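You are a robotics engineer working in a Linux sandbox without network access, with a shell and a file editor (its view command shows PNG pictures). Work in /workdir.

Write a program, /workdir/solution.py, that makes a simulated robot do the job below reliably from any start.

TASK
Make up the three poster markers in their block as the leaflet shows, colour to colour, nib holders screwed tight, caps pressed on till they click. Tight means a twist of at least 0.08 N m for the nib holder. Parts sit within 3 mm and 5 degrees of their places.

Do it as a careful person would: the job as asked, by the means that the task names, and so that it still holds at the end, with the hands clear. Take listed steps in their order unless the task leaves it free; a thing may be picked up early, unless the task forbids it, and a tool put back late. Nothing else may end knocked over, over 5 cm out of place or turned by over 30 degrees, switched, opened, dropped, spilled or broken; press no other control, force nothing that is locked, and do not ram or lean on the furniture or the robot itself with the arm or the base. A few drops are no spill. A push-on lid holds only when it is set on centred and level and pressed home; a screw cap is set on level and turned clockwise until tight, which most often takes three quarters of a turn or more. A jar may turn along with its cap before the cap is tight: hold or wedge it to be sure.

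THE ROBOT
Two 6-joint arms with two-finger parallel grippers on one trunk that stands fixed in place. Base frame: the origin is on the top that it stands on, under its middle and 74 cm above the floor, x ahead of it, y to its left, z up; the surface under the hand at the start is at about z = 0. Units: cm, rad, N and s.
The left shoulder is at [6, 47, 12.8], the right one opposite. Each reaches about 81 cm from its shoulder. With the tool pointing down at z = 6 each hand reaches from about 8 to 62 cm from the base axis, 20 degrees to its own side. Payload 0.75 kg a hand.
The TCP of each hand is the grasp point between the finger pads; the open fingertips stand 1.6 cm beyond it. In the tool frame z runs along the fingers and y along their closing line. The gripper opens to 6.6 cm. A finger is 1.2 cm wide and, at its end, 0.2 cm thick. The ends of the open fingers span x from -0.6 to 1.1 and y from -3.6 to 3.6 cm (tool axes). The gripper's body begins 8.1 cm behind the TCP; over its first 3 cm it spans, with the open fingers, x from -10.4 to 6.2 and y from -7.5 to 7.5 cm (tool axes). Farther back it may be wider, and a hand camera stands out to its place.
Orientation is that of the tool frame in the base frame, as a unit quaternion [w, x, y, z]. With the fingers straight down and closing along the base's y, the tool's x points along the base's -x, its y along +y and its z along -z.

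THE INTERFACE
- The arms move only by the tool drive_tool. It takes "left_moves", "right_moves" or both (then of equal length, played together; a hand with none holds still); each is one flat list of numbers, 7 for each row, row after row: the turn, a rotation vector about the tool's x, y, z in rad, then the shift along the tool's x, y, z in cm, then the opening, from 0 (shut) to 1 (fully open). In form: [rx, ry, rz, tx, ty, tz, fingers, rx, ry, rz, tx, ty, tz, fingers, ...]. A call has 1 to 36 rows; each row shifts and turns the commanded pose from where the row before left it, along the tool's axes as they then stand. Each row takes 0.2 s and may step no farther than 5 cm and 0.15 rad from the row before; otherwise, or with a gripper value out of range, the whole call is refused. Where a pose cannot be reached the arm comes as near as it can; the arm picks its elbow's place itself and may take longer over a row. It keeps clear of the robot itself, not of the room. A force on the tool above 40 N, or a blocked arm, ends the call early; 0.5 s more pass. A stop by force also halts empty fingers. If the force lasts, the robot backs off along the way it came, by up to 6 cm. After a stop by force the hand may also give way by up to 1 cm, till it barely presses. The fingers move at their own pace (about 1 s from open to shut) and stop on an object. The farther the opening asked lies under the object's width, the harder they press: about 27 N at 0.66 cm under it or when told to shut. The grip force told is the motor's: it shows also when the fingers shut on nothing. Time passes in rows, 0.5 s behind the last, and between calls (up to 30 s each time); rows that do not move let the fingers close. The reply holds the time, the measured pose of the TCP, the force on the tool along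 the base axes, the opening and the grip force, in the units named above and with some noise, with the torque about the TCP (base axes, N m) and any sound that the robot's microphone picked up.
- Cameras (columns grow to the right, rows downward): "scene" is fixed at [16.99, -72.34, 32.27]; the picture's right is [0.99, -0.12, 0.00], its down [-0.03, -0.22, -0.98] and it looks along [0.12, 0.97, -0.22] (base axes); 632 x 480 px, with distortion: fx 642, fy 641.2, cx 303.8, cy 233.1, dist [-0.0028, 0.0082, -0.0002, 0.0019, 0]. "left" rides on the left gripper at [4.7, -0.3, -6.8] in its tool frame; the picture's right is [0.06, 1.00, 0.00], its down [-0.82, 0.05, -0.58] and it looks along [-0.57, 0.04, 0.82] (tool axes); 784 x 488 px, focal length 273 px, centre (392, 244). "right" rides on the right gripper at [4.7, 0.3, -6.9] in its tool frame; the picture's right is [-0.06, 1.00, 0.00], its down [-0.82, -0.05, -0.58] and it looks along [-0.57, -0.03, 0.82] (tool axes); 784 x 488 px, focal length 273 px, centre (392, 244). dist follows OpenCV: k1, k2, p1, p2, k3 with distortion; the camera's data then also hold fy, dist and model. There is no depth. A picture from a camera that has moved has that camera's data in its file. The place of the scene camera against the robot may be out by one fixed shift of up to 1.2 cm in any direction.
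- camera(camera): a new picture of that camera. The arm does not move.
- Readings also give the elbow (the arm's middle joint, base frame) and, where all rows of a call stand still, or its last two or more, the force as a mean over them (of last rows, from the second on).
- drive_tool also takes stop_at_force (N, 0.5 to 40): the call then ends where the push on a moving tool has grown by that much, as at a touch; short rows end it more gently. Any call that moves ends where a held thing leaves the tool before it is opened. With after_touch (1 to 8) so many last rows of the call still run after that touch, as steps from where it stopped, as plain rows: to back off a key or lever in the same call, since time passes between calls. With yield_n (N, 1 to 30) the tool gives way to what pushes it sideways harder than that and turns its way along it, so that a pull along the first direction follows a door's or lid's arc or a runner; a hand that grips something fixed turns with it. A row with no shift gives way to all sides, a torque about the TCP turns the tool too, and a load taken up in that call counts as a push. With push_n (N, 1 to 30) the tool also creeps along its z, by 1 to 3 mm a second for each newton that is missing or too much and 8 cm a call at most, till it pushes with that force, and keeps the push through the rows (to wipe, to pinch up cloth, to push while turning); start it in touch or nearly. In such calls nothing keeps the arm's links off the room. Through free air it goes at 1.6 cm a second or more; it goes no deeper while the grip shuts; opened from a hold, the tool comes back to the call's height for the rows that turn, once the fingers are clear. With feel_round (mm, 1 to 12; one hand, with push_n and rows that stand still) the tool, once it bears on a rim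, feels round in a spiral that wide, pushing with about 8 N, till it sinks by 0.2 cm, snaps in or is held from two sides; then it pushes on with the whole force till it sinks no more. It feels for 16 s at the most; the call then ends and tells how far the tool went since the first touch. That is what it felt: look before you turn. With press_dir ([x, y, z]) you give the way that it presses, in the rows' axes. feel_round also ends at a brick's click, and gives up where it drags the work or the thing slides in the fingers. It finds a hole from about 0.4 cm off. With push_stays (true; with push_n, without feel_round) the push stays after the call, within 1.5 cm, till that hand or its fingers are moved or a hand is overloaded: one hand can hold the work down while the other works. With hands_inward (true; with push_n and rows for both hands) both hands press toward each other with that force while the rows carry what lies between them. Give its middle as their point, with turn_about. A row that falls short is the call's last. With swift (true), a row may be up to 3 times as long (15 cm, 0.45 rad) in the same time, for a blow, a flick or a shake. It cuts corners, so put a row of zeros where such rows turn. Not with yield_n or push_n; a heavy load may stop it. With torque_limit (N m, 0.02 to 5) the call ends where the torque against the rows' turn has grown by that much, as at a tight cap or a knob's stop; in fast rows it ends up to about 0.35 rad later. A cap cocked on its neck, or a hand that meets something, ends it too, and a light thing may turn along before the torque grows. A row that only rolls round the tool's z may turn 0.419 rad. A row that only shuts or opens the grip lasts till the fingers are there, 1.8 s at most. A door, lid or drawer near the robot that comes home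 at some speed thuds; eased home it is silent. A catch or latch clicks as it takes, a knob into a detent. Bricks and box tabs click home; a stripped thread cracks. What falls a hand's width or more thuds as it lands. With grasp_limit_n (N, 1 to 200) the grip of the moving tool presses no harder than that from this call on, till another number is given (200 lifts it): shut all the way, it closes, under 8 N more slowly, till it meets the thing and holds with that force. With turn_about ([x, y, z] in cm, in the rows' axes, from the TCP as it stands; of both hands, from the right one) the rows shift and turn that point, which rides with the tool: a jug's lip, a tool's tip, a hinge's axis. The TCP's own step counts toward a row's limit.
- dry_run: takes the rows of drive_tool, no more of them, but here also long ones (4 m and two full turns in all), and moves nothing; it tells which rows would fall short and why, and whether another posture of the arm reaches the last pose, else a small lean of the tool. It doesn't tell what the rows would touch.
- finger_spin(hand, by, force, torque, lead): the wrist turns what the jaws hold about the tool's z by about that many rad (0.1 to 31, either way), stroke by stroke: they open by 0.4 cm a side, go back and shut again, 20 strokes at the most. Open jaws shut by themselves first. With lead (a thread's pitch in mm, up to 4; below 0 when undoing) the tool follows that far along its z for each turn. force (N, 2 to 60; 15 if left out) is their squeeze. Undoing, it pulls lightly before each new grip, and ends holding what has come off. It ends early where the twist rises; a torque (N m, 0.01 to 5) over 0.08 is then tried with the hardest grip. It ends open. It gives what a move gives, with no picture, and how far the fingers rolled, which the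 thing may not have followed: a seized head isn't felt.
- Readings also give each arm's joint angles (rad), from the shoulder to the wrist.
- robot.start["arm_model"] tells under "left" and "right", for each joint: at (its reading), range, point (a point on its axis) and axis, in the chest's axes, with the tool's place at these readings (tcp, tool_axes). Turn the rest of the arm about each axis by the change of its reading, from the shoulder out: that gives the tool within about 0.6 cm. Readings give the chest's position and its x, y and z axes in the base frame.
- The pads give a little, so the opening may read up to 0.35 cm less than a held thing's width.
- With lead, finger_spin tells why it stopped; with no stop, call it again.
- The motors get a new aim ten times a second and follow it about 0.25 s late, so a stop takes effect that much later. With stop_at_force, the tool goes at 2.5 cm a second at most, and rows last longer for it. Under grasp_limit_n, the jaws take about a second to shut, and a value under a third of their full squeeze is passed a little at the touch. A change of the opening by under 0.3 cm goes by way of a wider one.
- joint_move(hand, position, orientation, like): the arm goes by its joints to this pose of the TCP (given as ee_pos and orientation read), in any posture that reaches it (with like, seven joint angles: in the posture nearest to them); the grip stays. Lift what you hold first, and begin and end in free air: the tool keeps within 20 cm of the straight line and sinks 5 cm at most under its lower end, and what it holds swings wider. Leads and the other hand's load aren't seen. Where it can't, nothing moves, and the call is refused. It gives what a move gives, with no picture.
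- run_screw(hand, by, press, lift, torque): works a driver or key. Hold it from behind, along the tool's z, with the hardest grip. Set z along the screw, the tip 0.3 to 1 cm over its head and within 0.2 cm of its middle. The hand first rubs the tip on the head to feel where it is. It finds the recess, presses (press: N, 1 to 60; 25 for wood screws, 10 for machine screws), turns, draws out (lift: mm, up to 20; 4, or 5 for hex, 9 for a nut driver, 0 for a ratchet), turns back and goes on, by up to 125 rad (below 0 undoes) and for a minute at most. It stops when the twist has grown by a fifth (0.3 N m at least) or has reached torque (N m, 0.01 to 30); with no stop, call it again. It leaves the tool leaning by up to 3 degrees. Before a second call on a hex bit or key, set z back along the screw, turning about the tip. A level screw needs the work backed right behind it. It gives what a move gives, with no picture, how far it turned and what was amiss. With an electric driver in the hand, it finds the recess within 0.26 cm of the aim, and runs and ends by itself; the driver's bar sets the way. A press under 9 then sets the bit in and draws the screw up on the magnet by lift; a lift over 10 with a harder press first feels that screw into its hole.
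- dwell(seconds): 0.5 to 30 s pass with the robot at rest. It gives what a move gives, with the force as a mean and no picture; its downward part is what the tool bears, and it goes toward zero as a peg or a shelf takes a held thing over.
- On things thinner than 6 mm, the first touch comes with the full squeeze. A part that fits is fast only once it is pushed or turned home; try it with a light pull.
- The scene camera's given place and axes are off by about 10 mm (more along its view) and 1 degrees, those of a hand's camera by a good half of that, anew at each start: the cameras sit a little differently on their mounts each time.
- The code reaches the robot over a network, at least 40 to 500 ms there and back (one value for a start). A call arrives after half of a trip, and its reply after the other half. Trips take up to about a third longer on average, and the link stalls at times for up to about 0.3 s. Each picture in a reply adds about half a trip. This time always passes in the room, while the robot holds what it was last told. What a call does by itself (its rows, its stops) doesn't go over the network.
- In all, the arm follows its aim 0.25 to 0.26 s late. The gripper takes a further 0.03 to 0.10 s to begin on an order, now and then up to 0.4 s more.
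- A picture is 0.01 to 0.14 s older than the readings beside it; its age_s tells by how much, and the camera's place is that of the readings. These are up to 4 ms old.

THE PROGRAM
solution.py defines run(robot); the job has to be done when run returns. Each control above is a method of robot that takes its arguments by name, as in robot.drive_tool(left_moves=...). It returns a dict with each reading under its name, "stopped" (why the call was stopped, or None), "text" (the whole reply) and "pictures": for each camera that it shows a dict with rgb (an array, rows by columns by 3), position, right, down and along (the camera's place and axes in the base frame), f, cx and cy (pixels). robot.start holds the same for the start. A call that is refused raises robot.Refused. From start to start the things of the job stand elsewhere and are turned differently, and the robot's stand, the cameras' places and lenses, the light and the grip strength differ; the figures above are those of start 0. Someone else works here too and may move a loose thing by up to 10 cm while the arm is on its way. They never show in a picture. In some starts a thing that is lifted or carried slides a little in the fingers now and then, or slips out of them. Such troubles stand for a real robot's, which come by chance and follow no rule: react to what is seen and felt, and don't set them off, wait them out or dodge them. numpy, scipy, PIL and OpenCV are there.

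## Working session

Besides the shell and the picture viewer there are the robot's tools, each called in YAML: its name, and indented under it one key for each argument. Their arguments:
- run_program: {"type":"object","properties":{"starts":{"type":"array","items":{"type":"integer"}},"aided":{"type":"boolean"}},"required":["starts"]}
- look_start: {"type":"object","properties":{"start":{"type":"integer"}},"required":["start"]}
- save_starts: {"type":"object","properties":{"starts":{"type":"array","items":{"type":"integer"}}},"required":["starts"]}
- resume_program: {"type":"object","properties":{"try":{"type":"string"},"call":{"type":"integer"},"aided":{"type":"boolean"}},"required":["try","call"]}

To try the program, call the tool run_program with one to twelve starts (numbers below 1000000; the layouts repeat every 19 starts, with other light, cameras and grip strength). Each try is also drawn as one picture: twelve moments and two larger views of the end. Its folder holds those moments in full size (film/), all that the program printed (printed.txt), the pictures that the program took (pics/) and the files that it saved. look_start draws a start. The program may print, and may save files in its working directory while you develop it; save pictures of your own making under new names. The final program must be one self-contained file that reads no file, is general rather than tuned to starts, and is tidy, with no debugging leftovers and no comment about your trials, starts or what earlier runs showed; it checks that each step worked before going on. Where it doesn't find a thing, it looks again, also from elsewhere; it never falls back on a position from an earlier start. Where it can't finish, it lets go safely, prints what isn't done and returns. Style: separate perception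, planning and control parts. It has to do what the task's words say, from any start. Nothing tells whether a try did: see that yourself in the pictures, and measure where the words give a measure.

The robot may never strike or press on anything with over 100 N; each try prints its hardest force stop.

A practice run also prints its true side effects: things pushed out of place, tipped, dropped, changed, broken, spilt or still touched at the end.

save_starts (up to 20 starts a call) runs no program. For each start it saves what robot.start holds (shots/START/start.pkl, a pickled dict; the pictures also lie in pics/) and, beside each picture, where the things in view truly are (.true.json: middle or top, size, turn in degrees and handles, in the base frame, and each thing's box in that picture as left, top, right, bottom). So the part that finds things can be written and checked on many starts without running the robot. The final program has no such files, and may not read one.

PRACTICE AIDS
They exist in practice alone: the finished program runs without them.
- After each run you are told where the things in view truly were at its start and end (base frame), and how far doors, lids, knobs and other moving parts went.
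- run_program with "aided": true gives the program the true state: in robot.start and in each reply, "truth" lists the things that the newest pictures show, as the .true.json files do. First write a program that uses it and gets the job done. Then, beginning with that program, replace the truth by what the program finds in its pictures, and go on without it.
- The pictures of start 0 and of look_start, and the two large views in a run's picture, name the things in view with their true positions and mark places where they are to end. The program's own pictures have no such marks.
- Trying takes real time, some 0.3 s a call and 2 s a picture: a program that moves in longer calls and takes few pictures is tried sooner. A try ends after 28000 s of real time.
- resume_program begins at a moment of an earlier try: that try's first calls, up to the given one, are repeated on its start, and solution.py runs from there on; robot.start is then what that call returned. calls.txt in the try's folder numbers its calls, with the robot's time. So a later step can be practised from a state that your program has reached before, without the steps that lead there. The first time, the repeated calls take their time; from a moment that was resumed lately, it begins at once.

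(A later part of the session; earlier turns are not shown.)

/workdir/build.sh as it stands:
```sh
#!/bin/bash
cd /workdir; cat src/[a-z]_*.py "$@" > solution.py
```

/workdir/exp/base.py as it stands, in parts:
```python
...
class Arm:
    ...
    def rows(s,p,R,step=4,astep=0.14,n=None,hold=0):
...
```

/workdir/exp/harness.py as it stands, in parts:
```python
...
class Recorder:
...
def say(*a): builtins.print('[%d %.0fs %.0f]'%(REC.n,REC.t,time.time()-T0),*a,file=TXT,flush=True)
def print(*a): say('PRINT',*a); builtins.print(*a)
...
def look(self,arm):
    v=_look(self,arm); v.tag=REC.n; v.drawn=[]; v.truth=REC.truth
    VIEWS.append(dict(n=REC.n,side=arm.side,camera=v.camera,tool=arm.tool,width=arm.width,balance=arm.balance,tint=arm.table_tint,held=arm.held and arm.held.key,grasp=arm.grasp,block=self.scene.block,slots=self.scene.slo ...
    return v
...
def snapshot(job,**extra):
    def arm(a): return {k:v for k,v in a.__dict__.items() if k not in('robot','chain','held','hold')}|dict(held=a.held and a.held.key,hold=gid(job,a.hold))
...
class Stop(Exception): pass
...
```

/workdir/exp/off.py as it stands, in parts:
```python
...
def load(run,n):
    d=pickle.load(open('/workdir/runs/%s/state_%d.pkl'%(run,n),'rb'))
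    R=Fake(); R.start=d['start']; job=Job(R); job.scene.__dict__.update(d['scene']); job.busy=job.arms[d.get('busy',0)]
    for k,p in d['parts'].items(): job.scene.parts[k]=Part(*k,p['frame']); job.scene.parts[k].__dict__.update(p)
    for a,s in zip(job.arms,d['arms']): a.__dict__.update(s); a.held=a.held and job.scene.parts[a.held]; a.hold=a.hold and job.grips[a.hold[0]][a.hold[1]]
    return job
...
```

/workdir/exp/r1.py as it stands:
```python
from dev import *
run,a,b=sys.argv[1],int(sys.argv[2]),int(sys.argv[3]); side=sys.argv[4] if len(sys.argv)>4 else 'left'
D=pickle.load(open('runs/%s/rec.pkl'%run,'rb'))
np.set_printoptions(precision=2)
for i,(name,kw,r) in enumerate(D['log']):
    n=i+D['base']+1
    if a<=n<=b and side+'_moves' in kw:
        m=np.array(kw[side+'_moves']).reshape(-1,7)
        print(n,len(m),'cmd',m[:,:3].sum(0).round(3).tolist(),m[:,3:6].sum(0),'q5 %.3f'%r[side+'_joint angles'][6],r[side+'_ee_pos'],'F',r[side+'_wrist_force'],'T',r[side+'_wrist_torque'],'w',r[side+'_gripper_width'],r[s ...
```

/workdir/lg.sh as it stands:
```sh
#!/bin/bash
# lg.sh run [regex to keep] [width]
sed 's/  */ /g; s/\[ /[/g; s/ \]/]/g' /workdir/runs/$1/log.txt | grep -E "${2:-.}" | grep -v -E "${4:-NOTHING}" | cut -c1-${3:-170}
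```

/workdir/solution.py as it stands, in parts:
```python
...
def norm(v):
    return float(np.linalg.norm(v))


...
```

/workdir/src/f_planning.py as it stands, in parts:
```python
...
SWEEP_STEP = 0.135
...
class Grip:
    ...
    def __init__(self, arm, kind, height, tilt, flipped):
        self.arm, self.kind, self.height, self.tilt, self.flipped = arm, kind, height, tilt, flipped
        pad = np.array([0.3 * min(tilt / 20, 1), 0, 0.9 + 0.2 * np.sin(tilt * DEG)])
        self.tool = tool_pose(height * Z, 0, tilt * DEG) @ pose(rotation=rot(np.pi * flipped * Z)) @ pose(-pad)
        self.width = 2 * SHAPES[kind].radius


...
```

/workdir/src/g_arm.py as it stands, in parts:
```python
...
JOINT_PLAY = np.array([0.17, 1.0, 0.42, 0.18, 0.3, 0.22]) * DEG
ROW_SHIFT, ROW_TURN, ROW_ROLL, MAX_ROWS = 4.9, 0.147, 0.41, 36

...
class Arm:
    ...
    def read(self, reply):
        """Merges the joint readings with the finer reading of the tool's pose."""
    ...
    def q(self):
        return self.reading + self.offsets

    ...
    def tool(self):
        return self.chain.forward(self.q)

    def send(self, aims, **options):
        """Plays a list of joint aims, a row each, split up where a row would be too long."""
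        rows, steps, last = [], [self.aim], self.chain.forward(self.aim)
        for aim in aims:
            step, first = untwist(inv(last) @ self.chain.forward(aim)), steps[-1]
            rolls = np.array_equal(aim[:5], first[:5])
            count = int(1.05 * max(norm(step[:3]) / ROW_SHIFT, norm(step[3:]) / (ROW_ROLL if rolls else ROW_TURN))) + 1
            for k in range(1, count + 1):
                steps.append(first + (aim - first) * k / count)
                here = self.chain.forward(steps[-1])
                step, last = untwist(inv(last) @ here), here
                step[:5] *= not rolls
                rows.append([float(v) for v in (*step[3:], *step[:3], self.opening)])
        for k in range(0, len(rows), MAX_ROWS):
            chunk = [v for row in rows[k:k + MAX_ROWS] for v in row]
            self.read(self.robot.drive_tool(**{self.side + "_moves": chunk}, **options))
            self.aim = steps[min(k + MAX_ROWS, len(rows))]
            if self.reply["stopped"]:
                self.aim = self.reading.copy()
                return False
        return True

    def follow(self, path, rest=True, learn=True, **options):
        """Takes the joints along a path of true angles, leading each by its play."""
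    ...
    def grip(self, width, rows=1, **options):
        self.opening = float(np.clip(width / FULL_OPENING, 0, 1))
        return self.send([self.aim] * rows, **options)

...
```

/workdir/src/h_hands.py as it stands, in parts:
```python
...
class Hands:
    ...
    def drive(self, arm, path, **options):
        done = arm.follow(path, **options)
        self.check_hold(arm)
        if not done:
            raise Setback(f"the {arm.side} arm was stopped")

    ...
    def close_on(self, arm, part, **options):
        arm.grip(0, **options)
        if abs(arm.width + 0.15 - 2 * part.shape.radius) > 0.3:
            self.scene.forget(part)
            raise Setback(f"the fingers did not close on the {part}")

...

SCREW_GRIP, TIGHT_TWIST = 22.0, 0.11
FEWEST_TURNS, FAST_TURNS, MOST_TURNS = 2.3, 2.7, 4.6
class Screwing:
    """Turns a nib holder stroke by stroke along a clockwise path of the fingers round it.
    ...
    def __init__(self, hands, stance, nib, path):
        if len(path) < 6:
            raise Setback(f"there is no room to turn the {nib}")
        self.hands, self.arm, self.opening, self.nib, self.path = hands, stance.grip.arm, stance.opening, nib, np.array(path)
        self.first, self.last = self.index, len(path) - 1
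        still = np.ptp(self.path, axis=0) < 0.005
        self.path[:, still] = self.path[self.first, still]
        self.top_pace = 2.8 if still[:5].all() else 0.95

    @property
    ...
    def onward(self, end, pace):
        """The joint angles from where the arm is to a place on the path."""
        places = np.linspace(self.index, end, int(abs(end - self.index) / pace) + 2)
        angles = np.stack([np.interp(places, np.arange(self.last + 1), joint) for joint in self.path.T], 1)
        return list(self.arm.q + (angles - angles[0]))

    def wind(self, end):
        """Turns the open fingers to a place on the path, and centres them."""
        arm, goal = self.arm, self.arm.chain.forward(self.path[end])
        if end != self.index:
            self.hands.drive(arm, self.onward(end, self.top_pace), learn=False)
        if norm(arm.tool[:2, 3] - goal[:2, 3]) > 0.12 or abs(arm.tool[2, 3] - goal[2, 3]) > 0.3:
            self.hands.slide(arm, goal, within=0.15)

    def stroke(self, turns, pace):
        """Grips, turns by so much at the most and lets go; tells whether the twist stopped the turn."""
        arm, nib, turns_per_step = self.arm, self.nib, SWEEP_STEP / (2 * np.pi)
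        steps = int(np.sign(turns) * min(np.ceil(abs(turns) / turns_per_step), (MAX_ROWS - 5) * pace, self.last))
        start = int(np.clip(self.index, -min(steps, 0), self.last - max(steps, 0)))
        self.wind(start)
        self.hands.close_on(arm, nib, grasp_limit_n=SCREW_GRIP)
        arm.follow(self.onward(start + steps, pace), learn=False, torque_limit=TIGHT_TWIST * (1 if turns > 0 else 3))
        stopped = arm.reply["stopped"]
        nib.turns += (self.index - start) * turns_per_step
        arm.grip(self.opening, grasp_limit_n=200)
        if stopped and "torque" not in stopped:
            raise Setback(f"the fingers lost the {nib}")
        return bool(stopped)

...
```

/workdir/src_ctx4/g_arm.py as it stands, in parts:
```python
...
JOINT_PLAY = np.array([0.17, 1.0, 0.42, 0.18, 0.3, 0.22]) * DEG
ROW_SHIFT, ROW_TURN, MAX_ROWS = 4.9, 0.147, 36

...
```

```bash
cd /workdir && grep -l finger_spin runs/*/calls.txt; grep -h -B1 -A2 finger_spin runs/02[4-8]*/calls.txt | cut -c1-260 | head -60; grep -h -i "spin" runs/*/log.txt | cut -c1-400 | head; cat > /tmp/a.py <<'EOF'
from dev import *
import glob
for f in sorted(glob.glob('runs/02[4-8]*/rec.pkl')):
    D=pickle.load(open(f,'rb')); t=0
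    for i,(name,kw,r) in enumerate(D['log']):
        if name=='finger_spin':
            print(f,i+D['base']+1,kw,'dt %.1f'%(r['time_s']-t)); print('   ',' | '.join(l for l in r['text'].split('\n') if not l.startswith(('left_','right_','chest','truth')))[:500])
        t=r.get('time_s',t)
EOF
./py /tmp/a.py
```

```text
runs/023_start60/calls.txt
[198 387s 266]    << finger_spin {'hand': 'left', 'by': 6.28, 'force': 15, 'torque': 0.1, 'lead': 2} fingers rolled: 6.283 | strokes: 4
[200 407s 299]    << finger_spin {'hand': 'left', 'by': 6.28, 'force': 15, 'torque': 0.1, 'lead': 2} fingers rolled: 6.283 | strokes: 3
[202 453s 356]    << finger_spin {'hand': 'left', 'by': 6.28, 'force': 15, 'torque': 0.1, 'lead': 2} fingers rolled: 6.283 | strokes: 3
```

```bash
cd /workdir && ./py exp/r1.py 027_start60 228 259 | awk '$2>1' | cut -c1-200;  ./py exp/r1.py 027_start60 315 362 | awk '$2>1' | cut -c1-200
```

```text
230 36 cmd [-0.007, 0.02, -4.584] [ 0.1   0.21 -0.86] q5 1.676 [21.98, 18.32, 13.52] F [1.0, -0.4, -3.1] T [0.02, -0.06, -0.05] w 3.4 0.1 
231 12 cmd [-0.002, -0.019, -1.211] [-0.11 -0.08  0.74] q5 2.892 [21.98, 18.27, 13.54] F [0.1, -2.8, 2.1] T [0.07, -0.01, -0.02] w 3.4 0.1 
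233 36 cmd [-0.005, -0.013, 4.733] [0.12 0.03 0.63] q5 0.443 [21.98, 18.23, 13.15] F [-1.3, 1.3, 0.8] T [-0.19, -0.13, -0.07] w 2.31 12.5 stopped in row 20 (lef
234 5 cmd [0.004, -0.0, 0.254] [ 0.    0.01 -0.09] q5 0.201 [21.97, 18.38, 13.19] F [-0.2, -0.2, 1.5] T [0.21, 0.0, 0.14] w 2.14 12.2 
237 25 cmd [0.007, -0.061, -2.687] [-0.59 -0.01 -0.08] q5 2.896 [22.11, 18.11, 13.32] F [1.1, -1.0, 1.1] T [-0.25, -0.09, 0.0] w 3.44 0.1 
239 36 cmd [-0.013, -0.028, 4.733] [-0.27  0.22  0.75] q5 2.545 [21.83, 18.06, 13.25] F [-1.1, -0.1, -0.5] T [-0.03, -0.15, -0.13] w 2.1 12.6 stopped in row 5 (left
240 6 cmd [0.004, -0.009, 0.335] [-0.27 -0.19  0.02] q5 2.225 [21.77, 18.13, 13.35] F [0.3, -3.5, 3.0] T [0.1, 0.21, 0.1] w 1.83 13.3 
243 10 cmd [-0.013, -0.0, -0.663] [-0.21  0.04  0.1 ] q5 2.899 [21.98, 18.51, 12.92] F [-0.1, 0.4, -2.2] T [-0.09, -0.07, -0.03] w 3.42 0.0 
245 36 cmd [0.006, 0.03, 4.731] [ 0.29 -0.   -0.84] q5 0.654 [21.49, 18.08, 13.4] F [-2.1, 2.1, -0.7] T [-0.12, -0.19, -0.02] w 0.0 17.7 stopped in row 19 (lef
246 6 cmd [-0.016, -0.01, 0.33] [-0.38  0.42  0.15] q5 0.326 [21.63, 18.14, 13.33] F [-7.0, 3.0, 3.4] T [-0.12, -0.17, 0.03] w 0.0 17.8 
249 23 cmd [-0.011, 0.01, -2.567] [-0.73  0.5   0.07] q5 2.889 [22.18, 18.21, 13.01] F [2.3, -2.6, -0.7] T [-0.23, -0.05, -0.02] w 3.4 0.2 
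251 36 cmd [-0.001, 0.007, 4.864] [-0.3   0.23 -0.41] q5 1.970 [22.52, 18.69, 13.27] F [0.7, 2.9, -0.4] T [-0.22, -0.09, 0.01] w 0.84 2.9 stopped in row 8 (left
252 6 cmd [-0.008, 0.016, 0.3] [ 0.7   0.17 -0.01] q5 1.679 [22.53, 18.44, 13.31] F [7.7, -0.2, 5.5] T [0.2, 0.06, 0.03] w 0.0 17.7 
255 13 cmd [0.002, 0.006, -1.201] [0.85 0.3  0.06] q5 2.889 [21.79, 18.28, 13.13] F [-0.1, 1.6, -0.3] T [0.12, 0.1, 0.0] w 3.4 0.1 
257 36 cmd [0.011, 0.019, 4.861] [ 0.09 -0.18 -0.77] q5 1.855 [22.44, 18.51, 13.33] F [2.7, 0.9, -0.7] T [-0.05, -0.05, 0.03] w 1.2 5.5 stopped in row 10 (lef
258 6 cmd [-0.004, 0.01, 0.319] [0.46 0.17 0.05] q5 1.770 [22.56, 18.58, 13.3] F [1.3, -0.5, -0.1] T [-0.13, 0.03, 0.02] w 0.0 17.6 stopped in row 3 (left
316 36 cmd [-0.007, 0.011, -4.726] [-0.25 -0.19 -0.46] q5 1.869 [33.25, 14.49, 13.11] F [6.8, -9.5, 0.6] T [0.22, 0.09, -0.05] w 3.36 0.1 
317 10 cmd [-0.001, -0.014, -0.94] [ 0.16 -0.01  0.52] q5 2.819 [33.3, 14.51, 13.12] F [-1.4, 2.1, -1.4] T [-0.11, -0.19, -0.02] w 3.36 0.0 
319 36 cmd [0.011, 0.017, 4.729] [ 0.06 -0.01 -0.99] q5 0.227 [33.25, 14.52, 13.41] F [0.6, 0.4, 0.5] T [-0.07, -0.03, -0.01] w 2.18 12.3 stopped in row 21 (lef
320 5 cmd [-0.003, 0.001, 0.239] [-0.01  0.07  0.18] q5 0.000 [33.27, 14.59, 13.24] F [-3.1, 2.4, -1.7] T [-0.19, -0.14, 0.18] w 2.25 14.2 
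323 25 cmd [-0.002, 0.029, -2.82] [-0.2  -0.07  0.02] q5 2.820 [33.39, 14.53, 12.87] F [5.8, -6.1, 1.8] T [0.21, 0.1, 0.0] w 3.36 0.1 
325 36 cmd [0.005, 0.023, 4.858] [ 0.04 -0.05 -1.03] q5 2.503 [33.3, 14.56, 12.96] F [-0.3, 0.6, -0.6] T [-0.09, -0.08, -0.03] w 2.25 12.0 stopped in row 4 (left
326 5 cmd [0.002, 0.006, 0.222] [-0.04  0.03 -0.26] q5 2.295 [33.25, 14.47, 12.97] F [-0.2, -0.4, -0.1] T [0.09, -0.14, 0.15] w 2.29 13.0 
329 8 cmd [0.006, 0.002, -0.529] [-0.06  0.12 -0.24] q5 2.824 [33.17, 14.62, 12.95] F [-4.0, 5.7, -3.8] T [-0.21, -0.11, -0.01] w 3.38 0.1 
331 36 cmd [0.007, 0.027, 4.859] [ 0.12 -0.11 -1.07] q5 2.590 [33.34, 14.56, 13.01] F [-0.6, -0.2, -0.1] T [-0.15, -0.11, -0.03] w 2.21 13.3 stopped in row 4 (left
332 6 cmd [-0.003, 0.005, 0.31] [-0.03  0.1  -0.21] q5 2.293 [33.27, 14.51, 13.05] F [-1.0, 1.0, 0.0] T [-0.18, -0.22, 0.12] w 2.31 13.2 
335 8 cmd [0.011, -0.008, -0.527] [-0.11 -0.01 -0.16] q5 2.826 [33.34, 14.57, 13.22] F [1.1, 0.9, -0.2] T [-0.14, -0.1, -0.03] w 3.4 0.1 
337 36 cmd [0.002, 0.014, 4.731] [-0.1   0.2  -0.56] q5 2.594 [33.33, 14.54, 13.2] F [-0.7, 0.8, 0.5] T [-0.2, -0.14, -0.01] w 2.18 13.2 stopped in row 5 (left
338 6 cmd [-0.005, 0.002, 0.313] [-0.04  0.09 -0.04] q5 2.300 [33.24, 14.49, 13.21] F [0.9, -1.2, -0.2] T [-0.07, -0.05, 0.19] w 2.31 13.7 
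341 8 cmd [0.003, -0.005, -0.522] [-0.08  0.13 -0.  ] q5 2.829 [33.25, 14.66, 13.11] F [0.7, -1.1, 0.2] T [0.11, 0.04, -0.01] w 3.4 0.0 
343 36 cmd [-0.007, -0.006, 4.862] [ 0.26 -0.11  0.53] q5 2.562 [33.34, 14.64, 13.1] F [0.1, 1.1, -0.3] T [-0.2, -0.16, -0.05] w 2.27 13.8 stopped in row 4 (left
344 6 cmd [-0.002, 0.006, 0.283] [ 0.04  0.1  -0.1 ] q5 2.297 [33.34, 14.65, 13.12] F [-2.6, 3.7, 0.4] T [-0.27, -0.2, 0.13] w 2.31 13.2 
347 8 cmd [0.012, -0.002, -0.523] [ 0.13  0.   -0.1 ] q5 2.831 [33.15, 14.48, 13.18] F [-2.3, 2.1, -1.1] T [-0.21, -0.11, 0.0] w 3.42 0.0 
349 36 cmd [0.008, 0.013, 4.863] [-0.21 -0.14 -0.57] q5 2.597 [33.35, 14.66, 13.13] F [-0.5, 0.8, 0.0] T [-0.07, -0.04, 0.0] w 2.23 12.8 stopped in row 3 (left
350 6 cmd [-0.005, 0.007, 0.316] [ 0.06  0.13 -0.09] q5 2.290 [33.37, 14.6, 13.18] F [0.8, -1.5, 1.9] T [-0.01, 0.03, 0.09] w 2.31 13.3 
353 8 cmd [0.008, -0.004, -0.531] [ 0.04  0.01 -0.04] q5 2.820 [33.31, 14.44, 13.28] F [0.2, -0.6, 0.4] T [-0.09, -0.06, 0.03] w 3.42 0.1 
355 36 cmd [0.003, 0.007, 4.859] [-0.31 -0.02 -0.53] q5 2.541 [33.3, 14.6, 13.24] F [-0.3, 0.9, 0.8] T [-0.09, -0.02, -0.03] w 2.21 12.9 stopped in row 4 (left
356 5 cmd [0.002, -0.002, 0.261] [0.05 0.07 0.02] q5 2.290 [33.25, 14.42, 13.26] F [0.6, -1.9, 2.1] T [0.04, 0.01, 0.06] w 2.27 12.0 
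359 8 cmd [0.002, -0.007, -0.532] [-0.13  0.16  0.05] q5 2.822 [33.33, 14.58, 13.19] F [-1.5, 2.0, -0.7] T [0.01, -0.11, 0.01] w 3.36 0.1 
361 36 cmd [0.002, 0.014, 4.859] [-0.17  0.03 -0.57] q5 2.580 [33.34, 14.58, 13.2] F [0.7, 0.9, 0.4] T [-0.16, -0.05, 0.02] w 2.18 12.4 stopped in row 4 (left
362 6 cmd [0.003, -0.004, 0.301] [ 0.05  0.09 -0.03] q5 2.292 [33.31, 14.39, 13.17] F [4.5, -5.9, 3.1] T [0.14, 0.08, 0.12] w 2.29 12.8 
```

```bash
cd /workdir && cat > /tmp/e.py <<'EOF'
from exp.ed import *
sub('src/g_arm.py','ROW_SHIFT, ROW_TURN, ROW_ROLL, MAX_ROWS = 4.9, 0.147, 0.41, 36','ROW_SHIFT, ROW_TURN, MAX_ROWS = 4.9, 0.147, 36')
sub('src/g_arm.py','''            rolls = np.array_equal(aim[:5], first[:5])
            count = int(1.05 * max(norm(step[:3]) / ROW_SHIFT, norm(step[3:]) / (ROW_ROLL if rolls else ROW_TURN))) + 1
''','''            count = int(1.05 * max(norm(step[:3]) / ROW_SHIFT, norm(step[3:]) / ROW_TURN / (3 if options.get("swift") else 1))) + 1
''')
sub('src/g_arm.py','''                step[:5] *= not rolls
''','')
sub('src/f_planning.py','pad = np.array([0.3 * min(tilt / 20, 1), 0,','pad = np.array([0.33, 0,')
sub('src/h_hands.py','''        still = np.ptp(self.path, axis=0) < 0.005
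        self.path[:, still] = self.path[self.first, still]
        self.top_pace = 2.8 if still[:5].all() else 0.95
''','''        self.top_pace = 2.8 if self.arm.tool[2, 2] < -0.99 else 0.95
''')
sub('src/h_hands.py','self.hands.drive(arm, self.onward(end, self.top_pace), learn=False)','self.hands.drive(arm, self.onward(end, self.top_pace), learn=False, swift=True)')
sub('src/h_hands.py','learn=False, torque_limit=TIGHT_TWIST * (1 if turns > 0 else 3))','learn=False, swift=pace > 1,\n                   torque_limit=TIGHT_TWIST * (1 if turns > 0 else 3))')
sub('src/h_hands.py','SCREW_GRIP, TIGHT_TWIST = 22.0, 0.11','SCREW_GRIP, TIGHT_TWIST = 20.0, 0.1')
EOF
./py /tmp/e.py && ./build.sh exp/harness.py && ./py -c "import ast;ast.parse(open('solution.py').read())" && echo ok
```

```text
ok
```

resume_program:
  try: "029_start60"
  call: 199
  aided: true

```text
start 60: the program ran to its end; ended at 462 s after 50 calls; force stops 0; side effects: none; picture: runs/031_start60/film.png
truly, at the start (base frame, cm): marker block middle [27.3, 15.3, 1.7], turned -21.0 degrees; marker barrel middle [27.8, 39.0, 1.1], turned -97.0 degrees; ink cartridge middle [39.9, -15.3, 6.4], turned -101.0 degrees; marker barrel middle [27.1, 28.3, 1.1], turned -90.0 degrees; ink cartridge middle [39.0, -19.8, 6.4], turned -101.0 degrees; marker barrel middle [42.2, 26.0, 1.1], turned -88.0 degrees; ink cartridge middle [40.8, -10.9, 6.4], turned -101.0 degrees; nib holder middle [31.0, 3.8, 2.7], turned -161.0 degrees; marker cap middle [23.5, 4.3, 1.6], turned 93.0 degrees; nib holder middle [25.6, -6.2, 2.7], turned 156.0 degrees; marker cap middle [29.3, -15.1, 1.6], turned 156.0 degrees; nib holder middle [15.5, -10.4, 2.7], turned -173.0 degrees; marker cap middle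 [36.3, 0.1, 1.6], turned -60.0 degrees; cartridge holder middle [39.9, -15.3, 2.0], turned -101.0 degrees; marker leaflet middle [58.9, 9.9, 13.3], turned -91.0 degrees; memo cube middle [36.0, -27.0, 2.5], turned -94.0 degrees
truly, at the end (base frame, cm): marker block middle [26.0, 15.2, 1.7], turned -26.0 degrees; marker barrel middle [20.5, 17.9, 5.9], turned -26.0 degrees; marker barrel middle [26.0, 15.2, 5.9], turned -26.0 degrees; marker barrel middle [31.6, 12.4, 5.9], turned 154.0 degrees; nib holder middle [20.5, 17.9, 12.7], turned -176.0 degrees; marker cap middle [23.5, 4.3, 1.6], turned 93.0 degrees; nib holder middle [25.6, -6.2, 2.7], turned 156.0 degrees; marker cap middle [29.3, -15.1, 1.6], turned 156.0 degrees; nib holder middle [15.5, -10.4, 2.7], turned -173.0 degrees; marker cap middle [36.3, 0.1, 1.6], turned -60.0 degrees; memo cube middle [26.0, -36.0, 2.5], turned -85.0 degrees; memo cube middle [35.5, -36.5, 2.5], turned -96.0 degrees; memo cube middle [26.5, -26.5, 2.5], turned -87.0 degrees; display base middle [29.5, -55.0, 1.8], turned -90.0 degrees; memo cube middle [36.0, -27.0, 2.5], turned -94.0 degrees; divider middle [41.6, -51.0, 2.3], turned -90.0 degrees
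Setback: the fingers lost the red nib holder.
EXC
```

```bash
cd /workdir && ./lg.sh 031_start60 . 200 | head -44; ./py exp/r1.py 031_start60 205 246 | cut -c1-170
```

```text
[199 0s 1] SNAP
[199 0s 1] SCREW red nib holder
[201 340s 4] fit_marker [-0.11 -0.07 0.03] [-0.2 -0.8 0.3] share 0.79 n 108 at [22.19 17.4 6.03] barrel[21.5, 17.4, 5.9] t0 holder[21.5, 17.4, 13.3] t0
[201 340s 4] paint red nib holder 0.82 0.99
[202 342s 5] slide l [22.27 17.14 15.58] err [0.04 -0.11 0.2] [0. -0.2 -0.] F [2.1 -1.2 0.4] w 3.44 q2 1.85
[203 343s 6] slide l [22.27 17.14 13.38] err [-0.07 0.05 -0.06] [0.1 0. -0.] F [0.1 -0.4 -0.4] w 3.44 q2 1.91
[205 347s 10] shut 2.31 22.7
[207 354s 23] stroke False pace 2.8 43 44 0.92 [21.81 17.71 13.15]
[209 359s 29] shut 2.27 22.1
[211 365s 40] stroke False pace 2.8 43 44 1.85 [21.84 17.62 12.93]
[213 371s 45] slide l [22.19 17.76 13.38] err [-0.03 -0.06 -0.11] [-0. 0.1 -0.] F [-0.5 1.6 -1.6] w 3.36 q2 1.93
[214 372s 47] shut 2.21 22.1
[216 377s 58] stroke False pace 2.8 43 44 2.71 [21.92 17.65 13.31]
[218 381s 63] shut 2.14 21.9
[220 394s 87] stroke False pace 0.6 43 44 3.09 [21.76 17.8 13.25]
[222 398s 90] slide l [22.15 17.11 13.38] err [-0.06 0.07 -0.04] [0.1 -0.1 0.1] F [-0.6 1.2 -1.9] w 3.36 q2 1.91
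[223 399s 92] shut 2.29 21.7
[225 408s 107] stroke False pace 0.6 43 44 3.48 [21.75 17.83 13.39]
[228 413s 113] slide l [22.15 17.11 13.38] err [0.03 -0.12 0.01] [-0.2 0. -0.4] F [3.5 -6.6 2.6] w 3.36 q2 1.91
[229 414s 114] shut 2.29 21.9
[230 416s 119] << {'swift': False, 'torque_limit': 0.1} stopped in row 6 (left hand): the torque grew by the amount asked; the commanded pose is now the measured one
[231 418s 120] stroke True pace 0.6 27 44 3.52 [22. 17.22 13.4]
[232 419s 122] shut 2.16 21.9
[234 426s 137] stroke False pace 0.17 31 44 3.61 [21.87 17.46 13.38]
[238 432s 143] slide l [22.15 17.11 13.38] err [-0.06 0.04 -0.12] [0.3 0.4 0.2] F [0.2 -1.2 0.] w 3.36 q2 1.91
[239 433s 144] shut 2.29 22.1
[241 445s 169] stroke False pace 0.6 43 44 4.00 [21.75 17.94 13.23]
[243 449s 172] slide l [22.15 17.11 13.38] err [-0. 0.09 -0.07] [0.1 0.1 0.3] F [0.5 1.2 -1.] w 3.36 q2 1.91
[244 450s 174] shut 2.29 21.5
[245 456s 187] << {'swift': False, 'torque_limit': 0.1} stopped in row 26 (left hand): the held thing left the tool; the commanded pose is now the measured one
[246 457s 189] PRINT Setback: the fingers lost the red nib holder.
[246 457s 189] SNAP
[249 462s 193] Traceback (most recent call last):
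 File "solution.py", line 2303, in run
 try: experiment(job)
 ~~~~~~~~~~^^^^^
 File "solution.py", line 2300, in experiment
 job.carry_out()
 ~~~~~~~~~~~~~^^
 File "solution.py", line 2008, in carry_out
 self.get_clear(self.busy)
 ~~~~~~~~~~~~~~^^^^^^^^^^^
 File "solution.py", line 2258, in g
 if after: after(self,r,*a)
205 1 cmd [0.0, 0.0, 0.0] [0. 0. 0.] q5 2.885 [21.87, 18.58, 13.1] F [0.5, -2.5, -0.5] T [0.12, 0.03, -0.02] w 2.31 22.7 
206 20 cmd [-0.013, -0.052, 5.807] [ 1.1  -1.74  0.07] q5 -2.911 [21.73, 18.43, 12.93] F [-0.3, -0.5, -0.3] T [0.11, 0.09, 0.05] w 2.31 21.7 
207 1 cmd [0.0, 0.0, 0.0] [0. 0. 0.] q5 -2.916 [21.68, 18.5, 13.0] F [-0.3, 0.6, -0.7] T [0.17, 0.06, -0.02] w 3.42 0.0 
208 20 cmd [0.02, -0.053, -5.801] [1.08 1.72 0.08] q5 2.883 [21.83, 18.56, 12.93] F [-0.3, 0.7, -2.1] T [-0.14, -0.12, 0.03] w 3.42 0.1 
209 1 cmd [0.0, 0.0, 0.0] [0. 0. 0.] q5 2.883 [21.82, 18.55, 12.92] F [2.7, -2.6, 0.8] T [0.25, 0.11, 0.02] w 2.27 22.1 
210 20 cmd [-0.014, -0.049, 5.807] [ 1.08 -1.76  0.06] q5 -2.918 [21.71, 18.41, 12.77] F [0.0, -0.3, 0.5] T [-0.03, -0.03, 0.0] w 2.27 22.2 
211 1 cmd [0.0, 0.0, 0.0] [0. 0. 0.] q5 -2.920 [21.71, 18.41, 12.77] F [0.9, -1.6, 0.7] T [0.14, 0.06, 0.04] w 3.36 0.0 
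212 19 cmd [0.013, -0.048, -5.397] [1.11 1.54 0.16] q5 2.470 [22.04, 18.43, 12.64] F [1.0, -1.4, 0.5] T [0.12, 0.0, -0.01] w 3.36 0.1 
213 4 cmd [-0.006, 0.002, -0.011] [-0.11 -0.06 -0.45] q5 2.475 [22.02, 18.48, 13.12] F [-0.5, 1.6, -1.6] T [-0.23, -0.07, -0.01] w 3.36 0.1 
214 1 cmd [0.0, 0.0, 0.0] [0. 0. 0.] q5 2.477 [22.04, 18.49, 13.14] F [-0.2, 2.7, 0.2] T [-0.24, -0.04, 0.01] w 2.21 22.1 
215 19 cmd [-0.019, -0.052, 5.399] [ 1.05 -1.7   0.  ] q5 -2.911 [21.76, 18.43, 13.16] F [0.2, 1.8, 0.0] T [-0.02, -0.06, 0.05] w 2.16 21.3 
216 1 cmd [0.0, 0.0, 0.0] [0. 0. 0.] q5 -2.911 [21.77, 18.43, 13.17] F [-0.6, 0.1, -2.9] T [-0.03, -0.07, -0.02] w 3.36 0.0 
217 11 cmd [0.006, -0.021, -2.433] [ 0.5   0.64 -0.03] q5 -0.476 [21.93, 17.85, 13.12] F [0.3, -1.5, -0.1] T [0.16, 0.02, 0.0] w 3.36 0.0 
218 1 cmd [0.0, 0.0, 0.0] [0. 0. 0.] q5 -0.476 [21.93, 17.85, 13.12] F [-0.1, -1.4, -0.1] T [0.14, 0.06, -0.02] w 2.14 21.9 
219 35 cmd [-0.005, -0.016, 2.432] [ 0.46 -0.9   0.07] q5 -2.904 [21.64, 18.61, 13.09] F [1.5, -1.5, 0.2] T [0.13, 0.11, 0.02] w 2.27 21.5 
220 1 cmd [0.0, 0.0, 0.0] [0. 0. 0.] q5 -2.904 [21.63, 18.59, 13.1] F [-0.3, 1.3, -2.5] T [-0.21, -0.05, 0.02] w 3.36 0.1 
221 11 cmd [0.007, -0.017, -2.431] [ 0.36  0.63 -0.01] q5 -0.469 [21.81, 18.04, 13.13] F [1.9, -1.2, 0.6] T [0.18, 0.09, -0.06] w 3.36 0.1 
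222 4 cmd [0.008, -0.002, 0.003] [-0.11  0.16 -0.12] q5 -0.480 [21.95, 17.97, 13.19] F [-0.6, 1.2, -1.9] T [-0.11, -0.02, -0.02] w 3.36 0.0 
223 1 cmd [0.0, 0.0, 0.0] [0. 0. 0.] q5 -0.480 [21.95, 17.97, 13.19] F [0.8, -1.9, -0.3] T [0.13, 0.04, -0.02] w 2.29 21.7 
224 35 cmd [-0.006, -0.021, 2.429] [ 0.53 -0.86  0.04] q5 -2.901 [21.62, 18.63, 13.23] F [1.0, -2.5, 0.1] T [0.14, 0.0, 0.11] w 2.27 21.8 
225 1 cmd [0.0, 0.0, 0.0] [0. 0. 0.] q5 -2.908 [21.62, 18.62, 13.24] F [-1.0, 0.3, -1.7] T [0.12, 0.04, -0.01] w 3.36 0.0 
226 11 cmd [0.005, -0.02, -2.432] [ 0.42  0.68 -0.08] q5 -0.475 [21.7, 18.19, 13.28] F [0.1, -0.6, -1.6] T [0.06, 0.04, 0.01] w 3.36 0.1 
227 4 cmd [0.003, 0.001, 0.004] [-0.14  0.16  0.01] q5 -0.475 [21.85, 17.96, 13.29] F [0.3, -2.4, 0.1] T [0.21, 0.08, 0.01] w 3.36 0.0 
228 4 cmd [0.001, -0.0, 0.002] [-0.03  0.09  0.04] q5 -0.492 [22.05, 17.77, 13.23] F [3.5, -6.6, 2.6] T [0.19, 0.09, 0.02] w 3.36 0.1 
229 1 cmd [0.0, 0.0, 0.0] [0. 0. 0.] q5 -0.490 [22.07, 17.81, 13.23] F [1.5, -3.7, 0.9] T [-0.17, 0.0, 0.03] w 2.29 21.9 
230 35 cmd [-0.007, -0.022, 2.433] [ 0.49 -0.81 -0.  ] q5 -0.785 [21.86, 17.99, 13.25] F [-0.9, 1.3, -0.1] T [-0.21, -0.1, -0.02] w 2.16 22.4 stopped in row 6 (left
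231 1 cmd [0.0, 0.0, 0.0] [0. 0. 0.] q5 -0.780 [21.86, 18.0, 13.25] F [-0.7, 1.6, -0.7] T [-0.14, -0.12, -0.02] w 3.36 0.1 
232 1 cmd [0.0, 0.0, 0.0] [0. 0. 0.] q5 -0.780 [21.85, 18.0, 13.26] F [-1.0, 2.1, -0.3] T [-0.18, -0.11, 0.03] w 2.16 21.9 
233 28 cmd [0.002, -0.001, 0.535] [ 0.17 -0.1   0.01] q5 -1.312 [21.83, 18.28, 13.23] F [2.3, 0.2, -0.7] T [0.08, -0.15, -0.01] w 2.27 21.9 
234 1 cmd [0.0, 0.0, 0.0] [0. 0. 0.] q5 -1.312 [21.76, 18.23, 13.22] F [-0.9, 0.5, 0.2] T [0.1, -0.01, 0.0] w 3.36 0.2 
235 7 cmd [0.005, -0.008, -0.82] [0.33 0.24 0.02] q5 -0.504 [21.99, 18.21, 13.06] F [-0.6, 0.5, -0.9] T [0.13, 0.02, -0.01] w 3.36 0.0 
236 4 cmd [0.001, 0.001, -0.021] [-0.25  0.05 -0.  ] q5 -0.480 [22.03, 17.86, 13.07] F [1.9, -2.3, -0.4] T [-0.03, -0.02, -0.03] w 3.36 0.0 
237 4 cmd [-0.0, -0.001, 0.002] [ 0.04 -0.02 -0.03] q5 -0.480 [21.93, 18.04, 13.1] F [-0.3, -1.4, -0.4] T [0.17, 0.03, 0.0] w 3.36 0.0 
238 4 cmd [0.0, -0.001, 0.001] [-0.04  0.02 -0.03] q5 -0.483 [21.95, 17.94, 13.09] F [0.2, -1.2, 0.0] T [0.14, 0.09, -0.03] w 3.36 0.2 
239 1 cmd [0.0, 0.0, 0.0] [0. 0. 0.] q5 -0.483 [21.95, 17.94, 13.09] F [0.2, -2.5, -0.1] T [0.14, 0.04, 0.01] w 2.29 22.1 
240 35 cmd [-0.001, -0.017, 2.428] [ 0.56 -0.89  0.1 ] q5 -2.908 [21.68, 18.62, 13.09] F [0.2, -0.1, -0.8] T [-0.25, -0.02, 0.06] w 2.27 21.7 
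241 1 cmd [0.0, 0.0, 0.0] [0. 0. 0.] q5 -2.913 [21.61, 18.72, 13.08] F [0.6, -1.7, 0.2] T [0.21, 0.07, -0.01] w 3.36 0.2 
242 11 cmd [0.005, -0.026, -2.433] [0.36 0.6  0.01] q5 -0.478 [21.79, 18.32, 13.0] F [-0.6, 0.7, -2.1] T [-0.06, -0.11, 0.0] w 3.36 0.1 
243 4 cmd [-0.008, -0.007, 0.005] [-0.25  0.17 -0.16] q5 -0.480 [22.02, 17.99, 13.16] F [0.5, 1.2, -1.0] T [-0.13, 0.0, 0.04] w 3.36 0.1 
244 1 cmd [0.0, 0.0, 0.0] [0. 0. 0.] q5 -0.480 [22.02, 17.99, 13.16] F [2.5, -3.7, 1.7] T [0.17, 0.0, 0.01] w 2.29 21.5 
245 35 cmd [-0.004, -0.02, 2.427] [ 0.6  -0.84  0.06] q5 -2.236 [22.11, 18.46, 13.33] F [1.8, -0.5, -0.9] T [-0.01, 0.07, 0.02] w 0.0 17.6 stopped in row 26 (lef
246 1 cmd [0.0, 0.0, 0.0] [0. 0. 0.] q5 -2.236 [22.19, 18.52, 13.35] F [-0.7, 1.0, -0.5] T [-0.1, -0.12, -0.08] w 3.4 0.0 
```

```bash
cd /workdir && cat > exp/x8.py <<'EOF'
def tighten(self):
    arm,nib=self.arm,self.nib
    while FAST_TURNS-nib.turns>0.05: self.stroke(FAST_TURNS-nib.turns,self.top_pace)
    def T(): return arm.reply[arm.side+'_wrist_torque'][2]
    def truth():
        self.hands.look(arm); say('TRUTH',[(t['name'][-6:],t['centre'],t.get('yaw',t.get('turn'))) for t in REC.truth if 'block' in t['name'] or 'nib' in t['name']][:2])
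    self.wind(10); snapshot(self.hands)
    self.hands.close_on(arm,nib,grasp_limit_n=20)
    q0=arm.q.copy(); i0=self.index; P=self.path
    def at(p): return np.array([np.interp(p,np.arange(len(P)),j) for j in P.T])
    high=0; out=[]
    for k in range(1,60):
        p=min(k,14)*1.0+max(k-14,0)*0.4
        arm.follow([q0+at(i0+p)-at(i0)]*3,rest=False,learn=False)
        out.append('%.2f:%.2f/%.2f/%.0f'%(nib.turns+p*SWEEP_STEP/6.283,T(),arm.width,1000*(arm.reading[5]-arm.aim[5])))
        if T()>0.17: high=high or k
        if high and k>high+18 or i0+p>self.last-1: break
    say(' '.join(out)); arm.grip(self.opening,grasp_limit_n=200); truth()
    for pace,limit,start in ((0.6,0.05,10),(0.6,0.05,13),(1.0,0.1,10),(1.0,0.1,13),(0.3,0.05,10),(2.0,0.1,10),(0.6,0.1,10),(0.6,0.1,13)):
        self.wind(start); self.hands.close_on(arm,nib,grasp_limit_n=20); w=arm.width
        arm.follow(self.onward(self.index+7,pace),rest=False,learn=False,torque_limit=limit,swift=True)
        say('TRY',pace,limit,'w',w,arm.width,'T',T(),'moved',self.index-start,(arm.reply['stopped'] or '')[:50]); arm.grip(self.opening,grasp_limit_n=200)
    truth(); self.wind(10)
    r=REC.finger_spin(hand=arm.side,by=1.5,force=15,torque=0.1,lead=2); arm.read(r); truth()
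    raise Stop()
Screwing.tighten=tighten
EOF
./build.sh exp/harness.py exp/x8.py
```

```text
(no output)
```

resume_program:
  try: "029_start60"
  call: 199
  aided: true

```text
start 60: the program ran to its end; ended at 511 s after 101 calls; force stops 0; side effects: none; picture: runs/032_start60/film.png
truly, at the start (base frame, cm): marker block middle [27.3, 15.3, 1.7], turned -21.0 degrees; marker barrel middle [27.8, 39.0, 1.1], turned -97.0 degrees; ink cartridge middle [39.9, -15.3, 6.4], turned -101.0 degrees; marker barrel middle [27.1, 28.3, 1.1], turned -90.0 degrees; ink cartridge middle [39.0, -19.8, 6.4], turned -101.0 degrees; marker barrel middle [42.2, 26.0, 1.1], turned -88.0 degrees; ink cartridge middle [40.8, -10.9, 6.4], turned -101.0 degrees; nib holder middle [31.0, 3.8, 2.7], turned -161.0 degrees; marker cap middle [23.5, 4.3, 1.6], turned 93.0 degrees; nib holder middle [25.6, -6.2, 2.7], turned 156.0 degrees; marker cap middle [29.3, -15.1, 1.6], turned 156.0 degrees; nib holder middle [15.5, -10.4, 2.7], turned -173.0 degrees; marker cap middle [36.3, 0.1, 1.6], turned -60.0 degrees; cartridge holder middle [39.9, -15.3, 2.0], turned -101.0 degrees; marker leaflet middle [58.9, 9.9, 13.3], turned -91.0 degrees; memo cube middle [36.0, -27.0, 2.5], turned -94.0 degrees
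truly, at the end (base frame, cm): marker block middle [27.6, 15.3, 1.7], turned -22.0 degrees; marker barrel middle [21.8, 17.6, 5.9], turned -21.0 degrees; marker barrel middle [27.5, 15.3, 5.9], turned -22.0 degrees; marker barrel middle [33.3, 12.9, 5.9], turned 158.0 degrees; ink cartridge middle [33.3, 13.0, 7.0], turned -142.0 degrees; nib holder middle [21.8, 17.6, 12.7], turned -170.0 degrees; marker cap middle [23.5, 4.3, 1.6], turned 93.0 degrees; nib holder middle [25.6, -6.2, 2.7], turned 156.0 degrees; marker cap middle [29.3, -15.1, 1.6], turned 156.0 degrees; nib holder middle [15.5, -10.4, 2.7], turned -173.0 degrees; marker cap middle [36.3, 0.1, 1.6], turned -60.0 degrees; memo cube middle [26.0, -36.0, 2.5], turned -85.0 degrees; memo cube middle [35.5, -36.5, 2.5], turned -96.0 degrees; memo cube middle [26.5, -26.5, 2.5], turned -87.0 degrees; display base middle [29.5, -55.0, 1.8], turned -90.0 degrees; memo cube middle [36.0, -27.0, 2.5], turned -94.0 degrees
EXC
```

```bash
cd /workdir && ./lg.sh 032_start60 . 1400 'slide|shut' | head -44
```

```text
[199 0s 1] SNAP
[199 0s 1] SCREW red nib holder
[201 340s 3] fit_marker [-0.1 -0.05 0.02] [-0.2 -0.8 0.6] share 0.78 n 108 at [22.22 17.41 6.02] barrel[21.5, 17.4, 5.9] t0 holder[21.5, 17.4, 13.3] t0
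[201 340s 3] paint red nib holder 0.85 0.99
[207 353s 20] stroke False pace 2.8 43 44 0.92 [21.88 17.66 13.14]
[214 370s 42] stroke False pace 2.8 43 44 1.85 [21.93 17.69 13.1]
[218 384s 60] stroke False pace 2.8 43 44 2.71 [22.02 17.61 13.06]
[220 390s 63] SNAP
[252 428s 117] 2.73:0.00/2.29/6 2.75:0.06/2.29/6 2.77:0.03/2.29/15 2.79:0.02/2.29/10 2.81:0.02/2.29/4 2.84:0.04/2.29/2 2.86:0.05/2.29/7 2.88:-0.02/2.29/13 2.90:0.06/2.29/14 2.92:-0.02/2.29/3 2.94:0.13/2.29/8 2.97:0.18/2.29/14 2.99:0.21/2.29/18 3.01:0.16/2.31/18 3.02:0.15/2.31/20 3.03:0.17/2.29/13 3.03:0.13/2.29/16 3.04:0.01/2.25/5 3.05:0.06/2.23/-1 3.06:0.00/2.16/4 3.07:0.14/2.14/11 3.08:0.21/2.14/17 3.09:0.31/2.14/22 3.09:0.38/2.16/32 3.10:0.28/2.21/26 3.11:0.34/2.23/24 3.12:0.34/2.27/24 3.13:0.27/2.27/21 3.14:0.26/2.29/28 3.15:-0.02/2.23/7 3.15:0.07/2.21/7
[254 429s 122] TRUTH [(' block', [27.5, 15.5, 1.7], -23.0), ('holder', [21.7, 17.9, 12.7], -173.0)]
[258 440s 135] TRY 0.6 0.05 w 2.14 1.7 T 0.05 moved 7 
[263 448s 144] << {'torque_limit': 0.05, 'swift': True} stopped in row 7 (left hand): the torque grew by the amount asked; the commanded pose is now the measured one
[263 448s 144] TRY 0.6 0.05 w 2.31 2.14 T -0.02 moved 3 stopped in row 7 (left hand): the torque grew by t
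[270 459s 156] TRY 1.0 0.1 w 2.14 1.85 T 0.23 moved 7 
[275 468s 167] TRY 1.0 0.1 w 2.31 2.14 T 0.25 moved 7 
[281 476s 177] << {'torque_limit': 0.05, 'swift': True} stopped in row 4 (left hand): the torque grew by the amount asked; the commanded pose is now the measured one
[281 476s 177] TRY 0.3 0.05 w 2.14 2.14 T -0.06 moved 0 stopped in row 4 (left hand): the torque grew by t
[284 480s 182] TRY 2.0 0.1 w 2.14 1.83 T 0.24 moved 7 
[289 487s 190] << {'torque_limit': 0.1, 'swift': True} stopped in row 4 (left hand): the torque grew by the amount asked; the commanded pose is now the measured one
[289 487s 190] TRY 0.6 0.1 w 2.14 2.18 T -0.04 moved 0 stopped in row 4 (left hand): the torque grew by t
[294 495s 200] TRY 0.6 0.1 w 2.29 2.12 T 0.33 moved 7 
[296 496s 202] TRUTH [(' block', [27.6, 15.3, 1.7], -22.0), ('holder', [21.8, 17.6, 12.7], -172.0)]
[299 511s 219] << {'hand': 'left', 'by': 1.5, 'force': 15, 'torque': 0.1, 'lead': 2} fingers rolled: 0.017 | strokes: 2 | stopped: the twist at the wrist rose to the torque asked for
[300 511s 220] TRUTH [(' block', [27.6, 15.3, 1.7], -22.0), ('holder', [21.8, 17.6, 12.7], -170.0)]
[300 511s 220] Traceback (most recent call last):
 File "solution.py", line 2303, in run
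 try: experiment(job)
 ~~~~~~~~~~^^^^^
 File "solution.py", line 2300, in experiment
 job.carry_out()
 ~~~~~~~~~~~~~^^
 File "solution.py", line 2014, in carry_out
 self.do_step(kind)
 ~~~~~~~~~~~~^^^^^^
 File "solution.py", line 2050, in do_step
 self.fasten(placed[0])
 ~~~~~~~~~~~^^^^^^^^^^^
 File "solution.py", line 2133, in fasten
 self.screw(part)
 ~~~~~~~~~~^^^^^^
 File "solution.py", line 2257, in g
 r=f(self,*a,**k)
 File "solution.py", line 2151, in screw
 tight = screwing.tighten()
```

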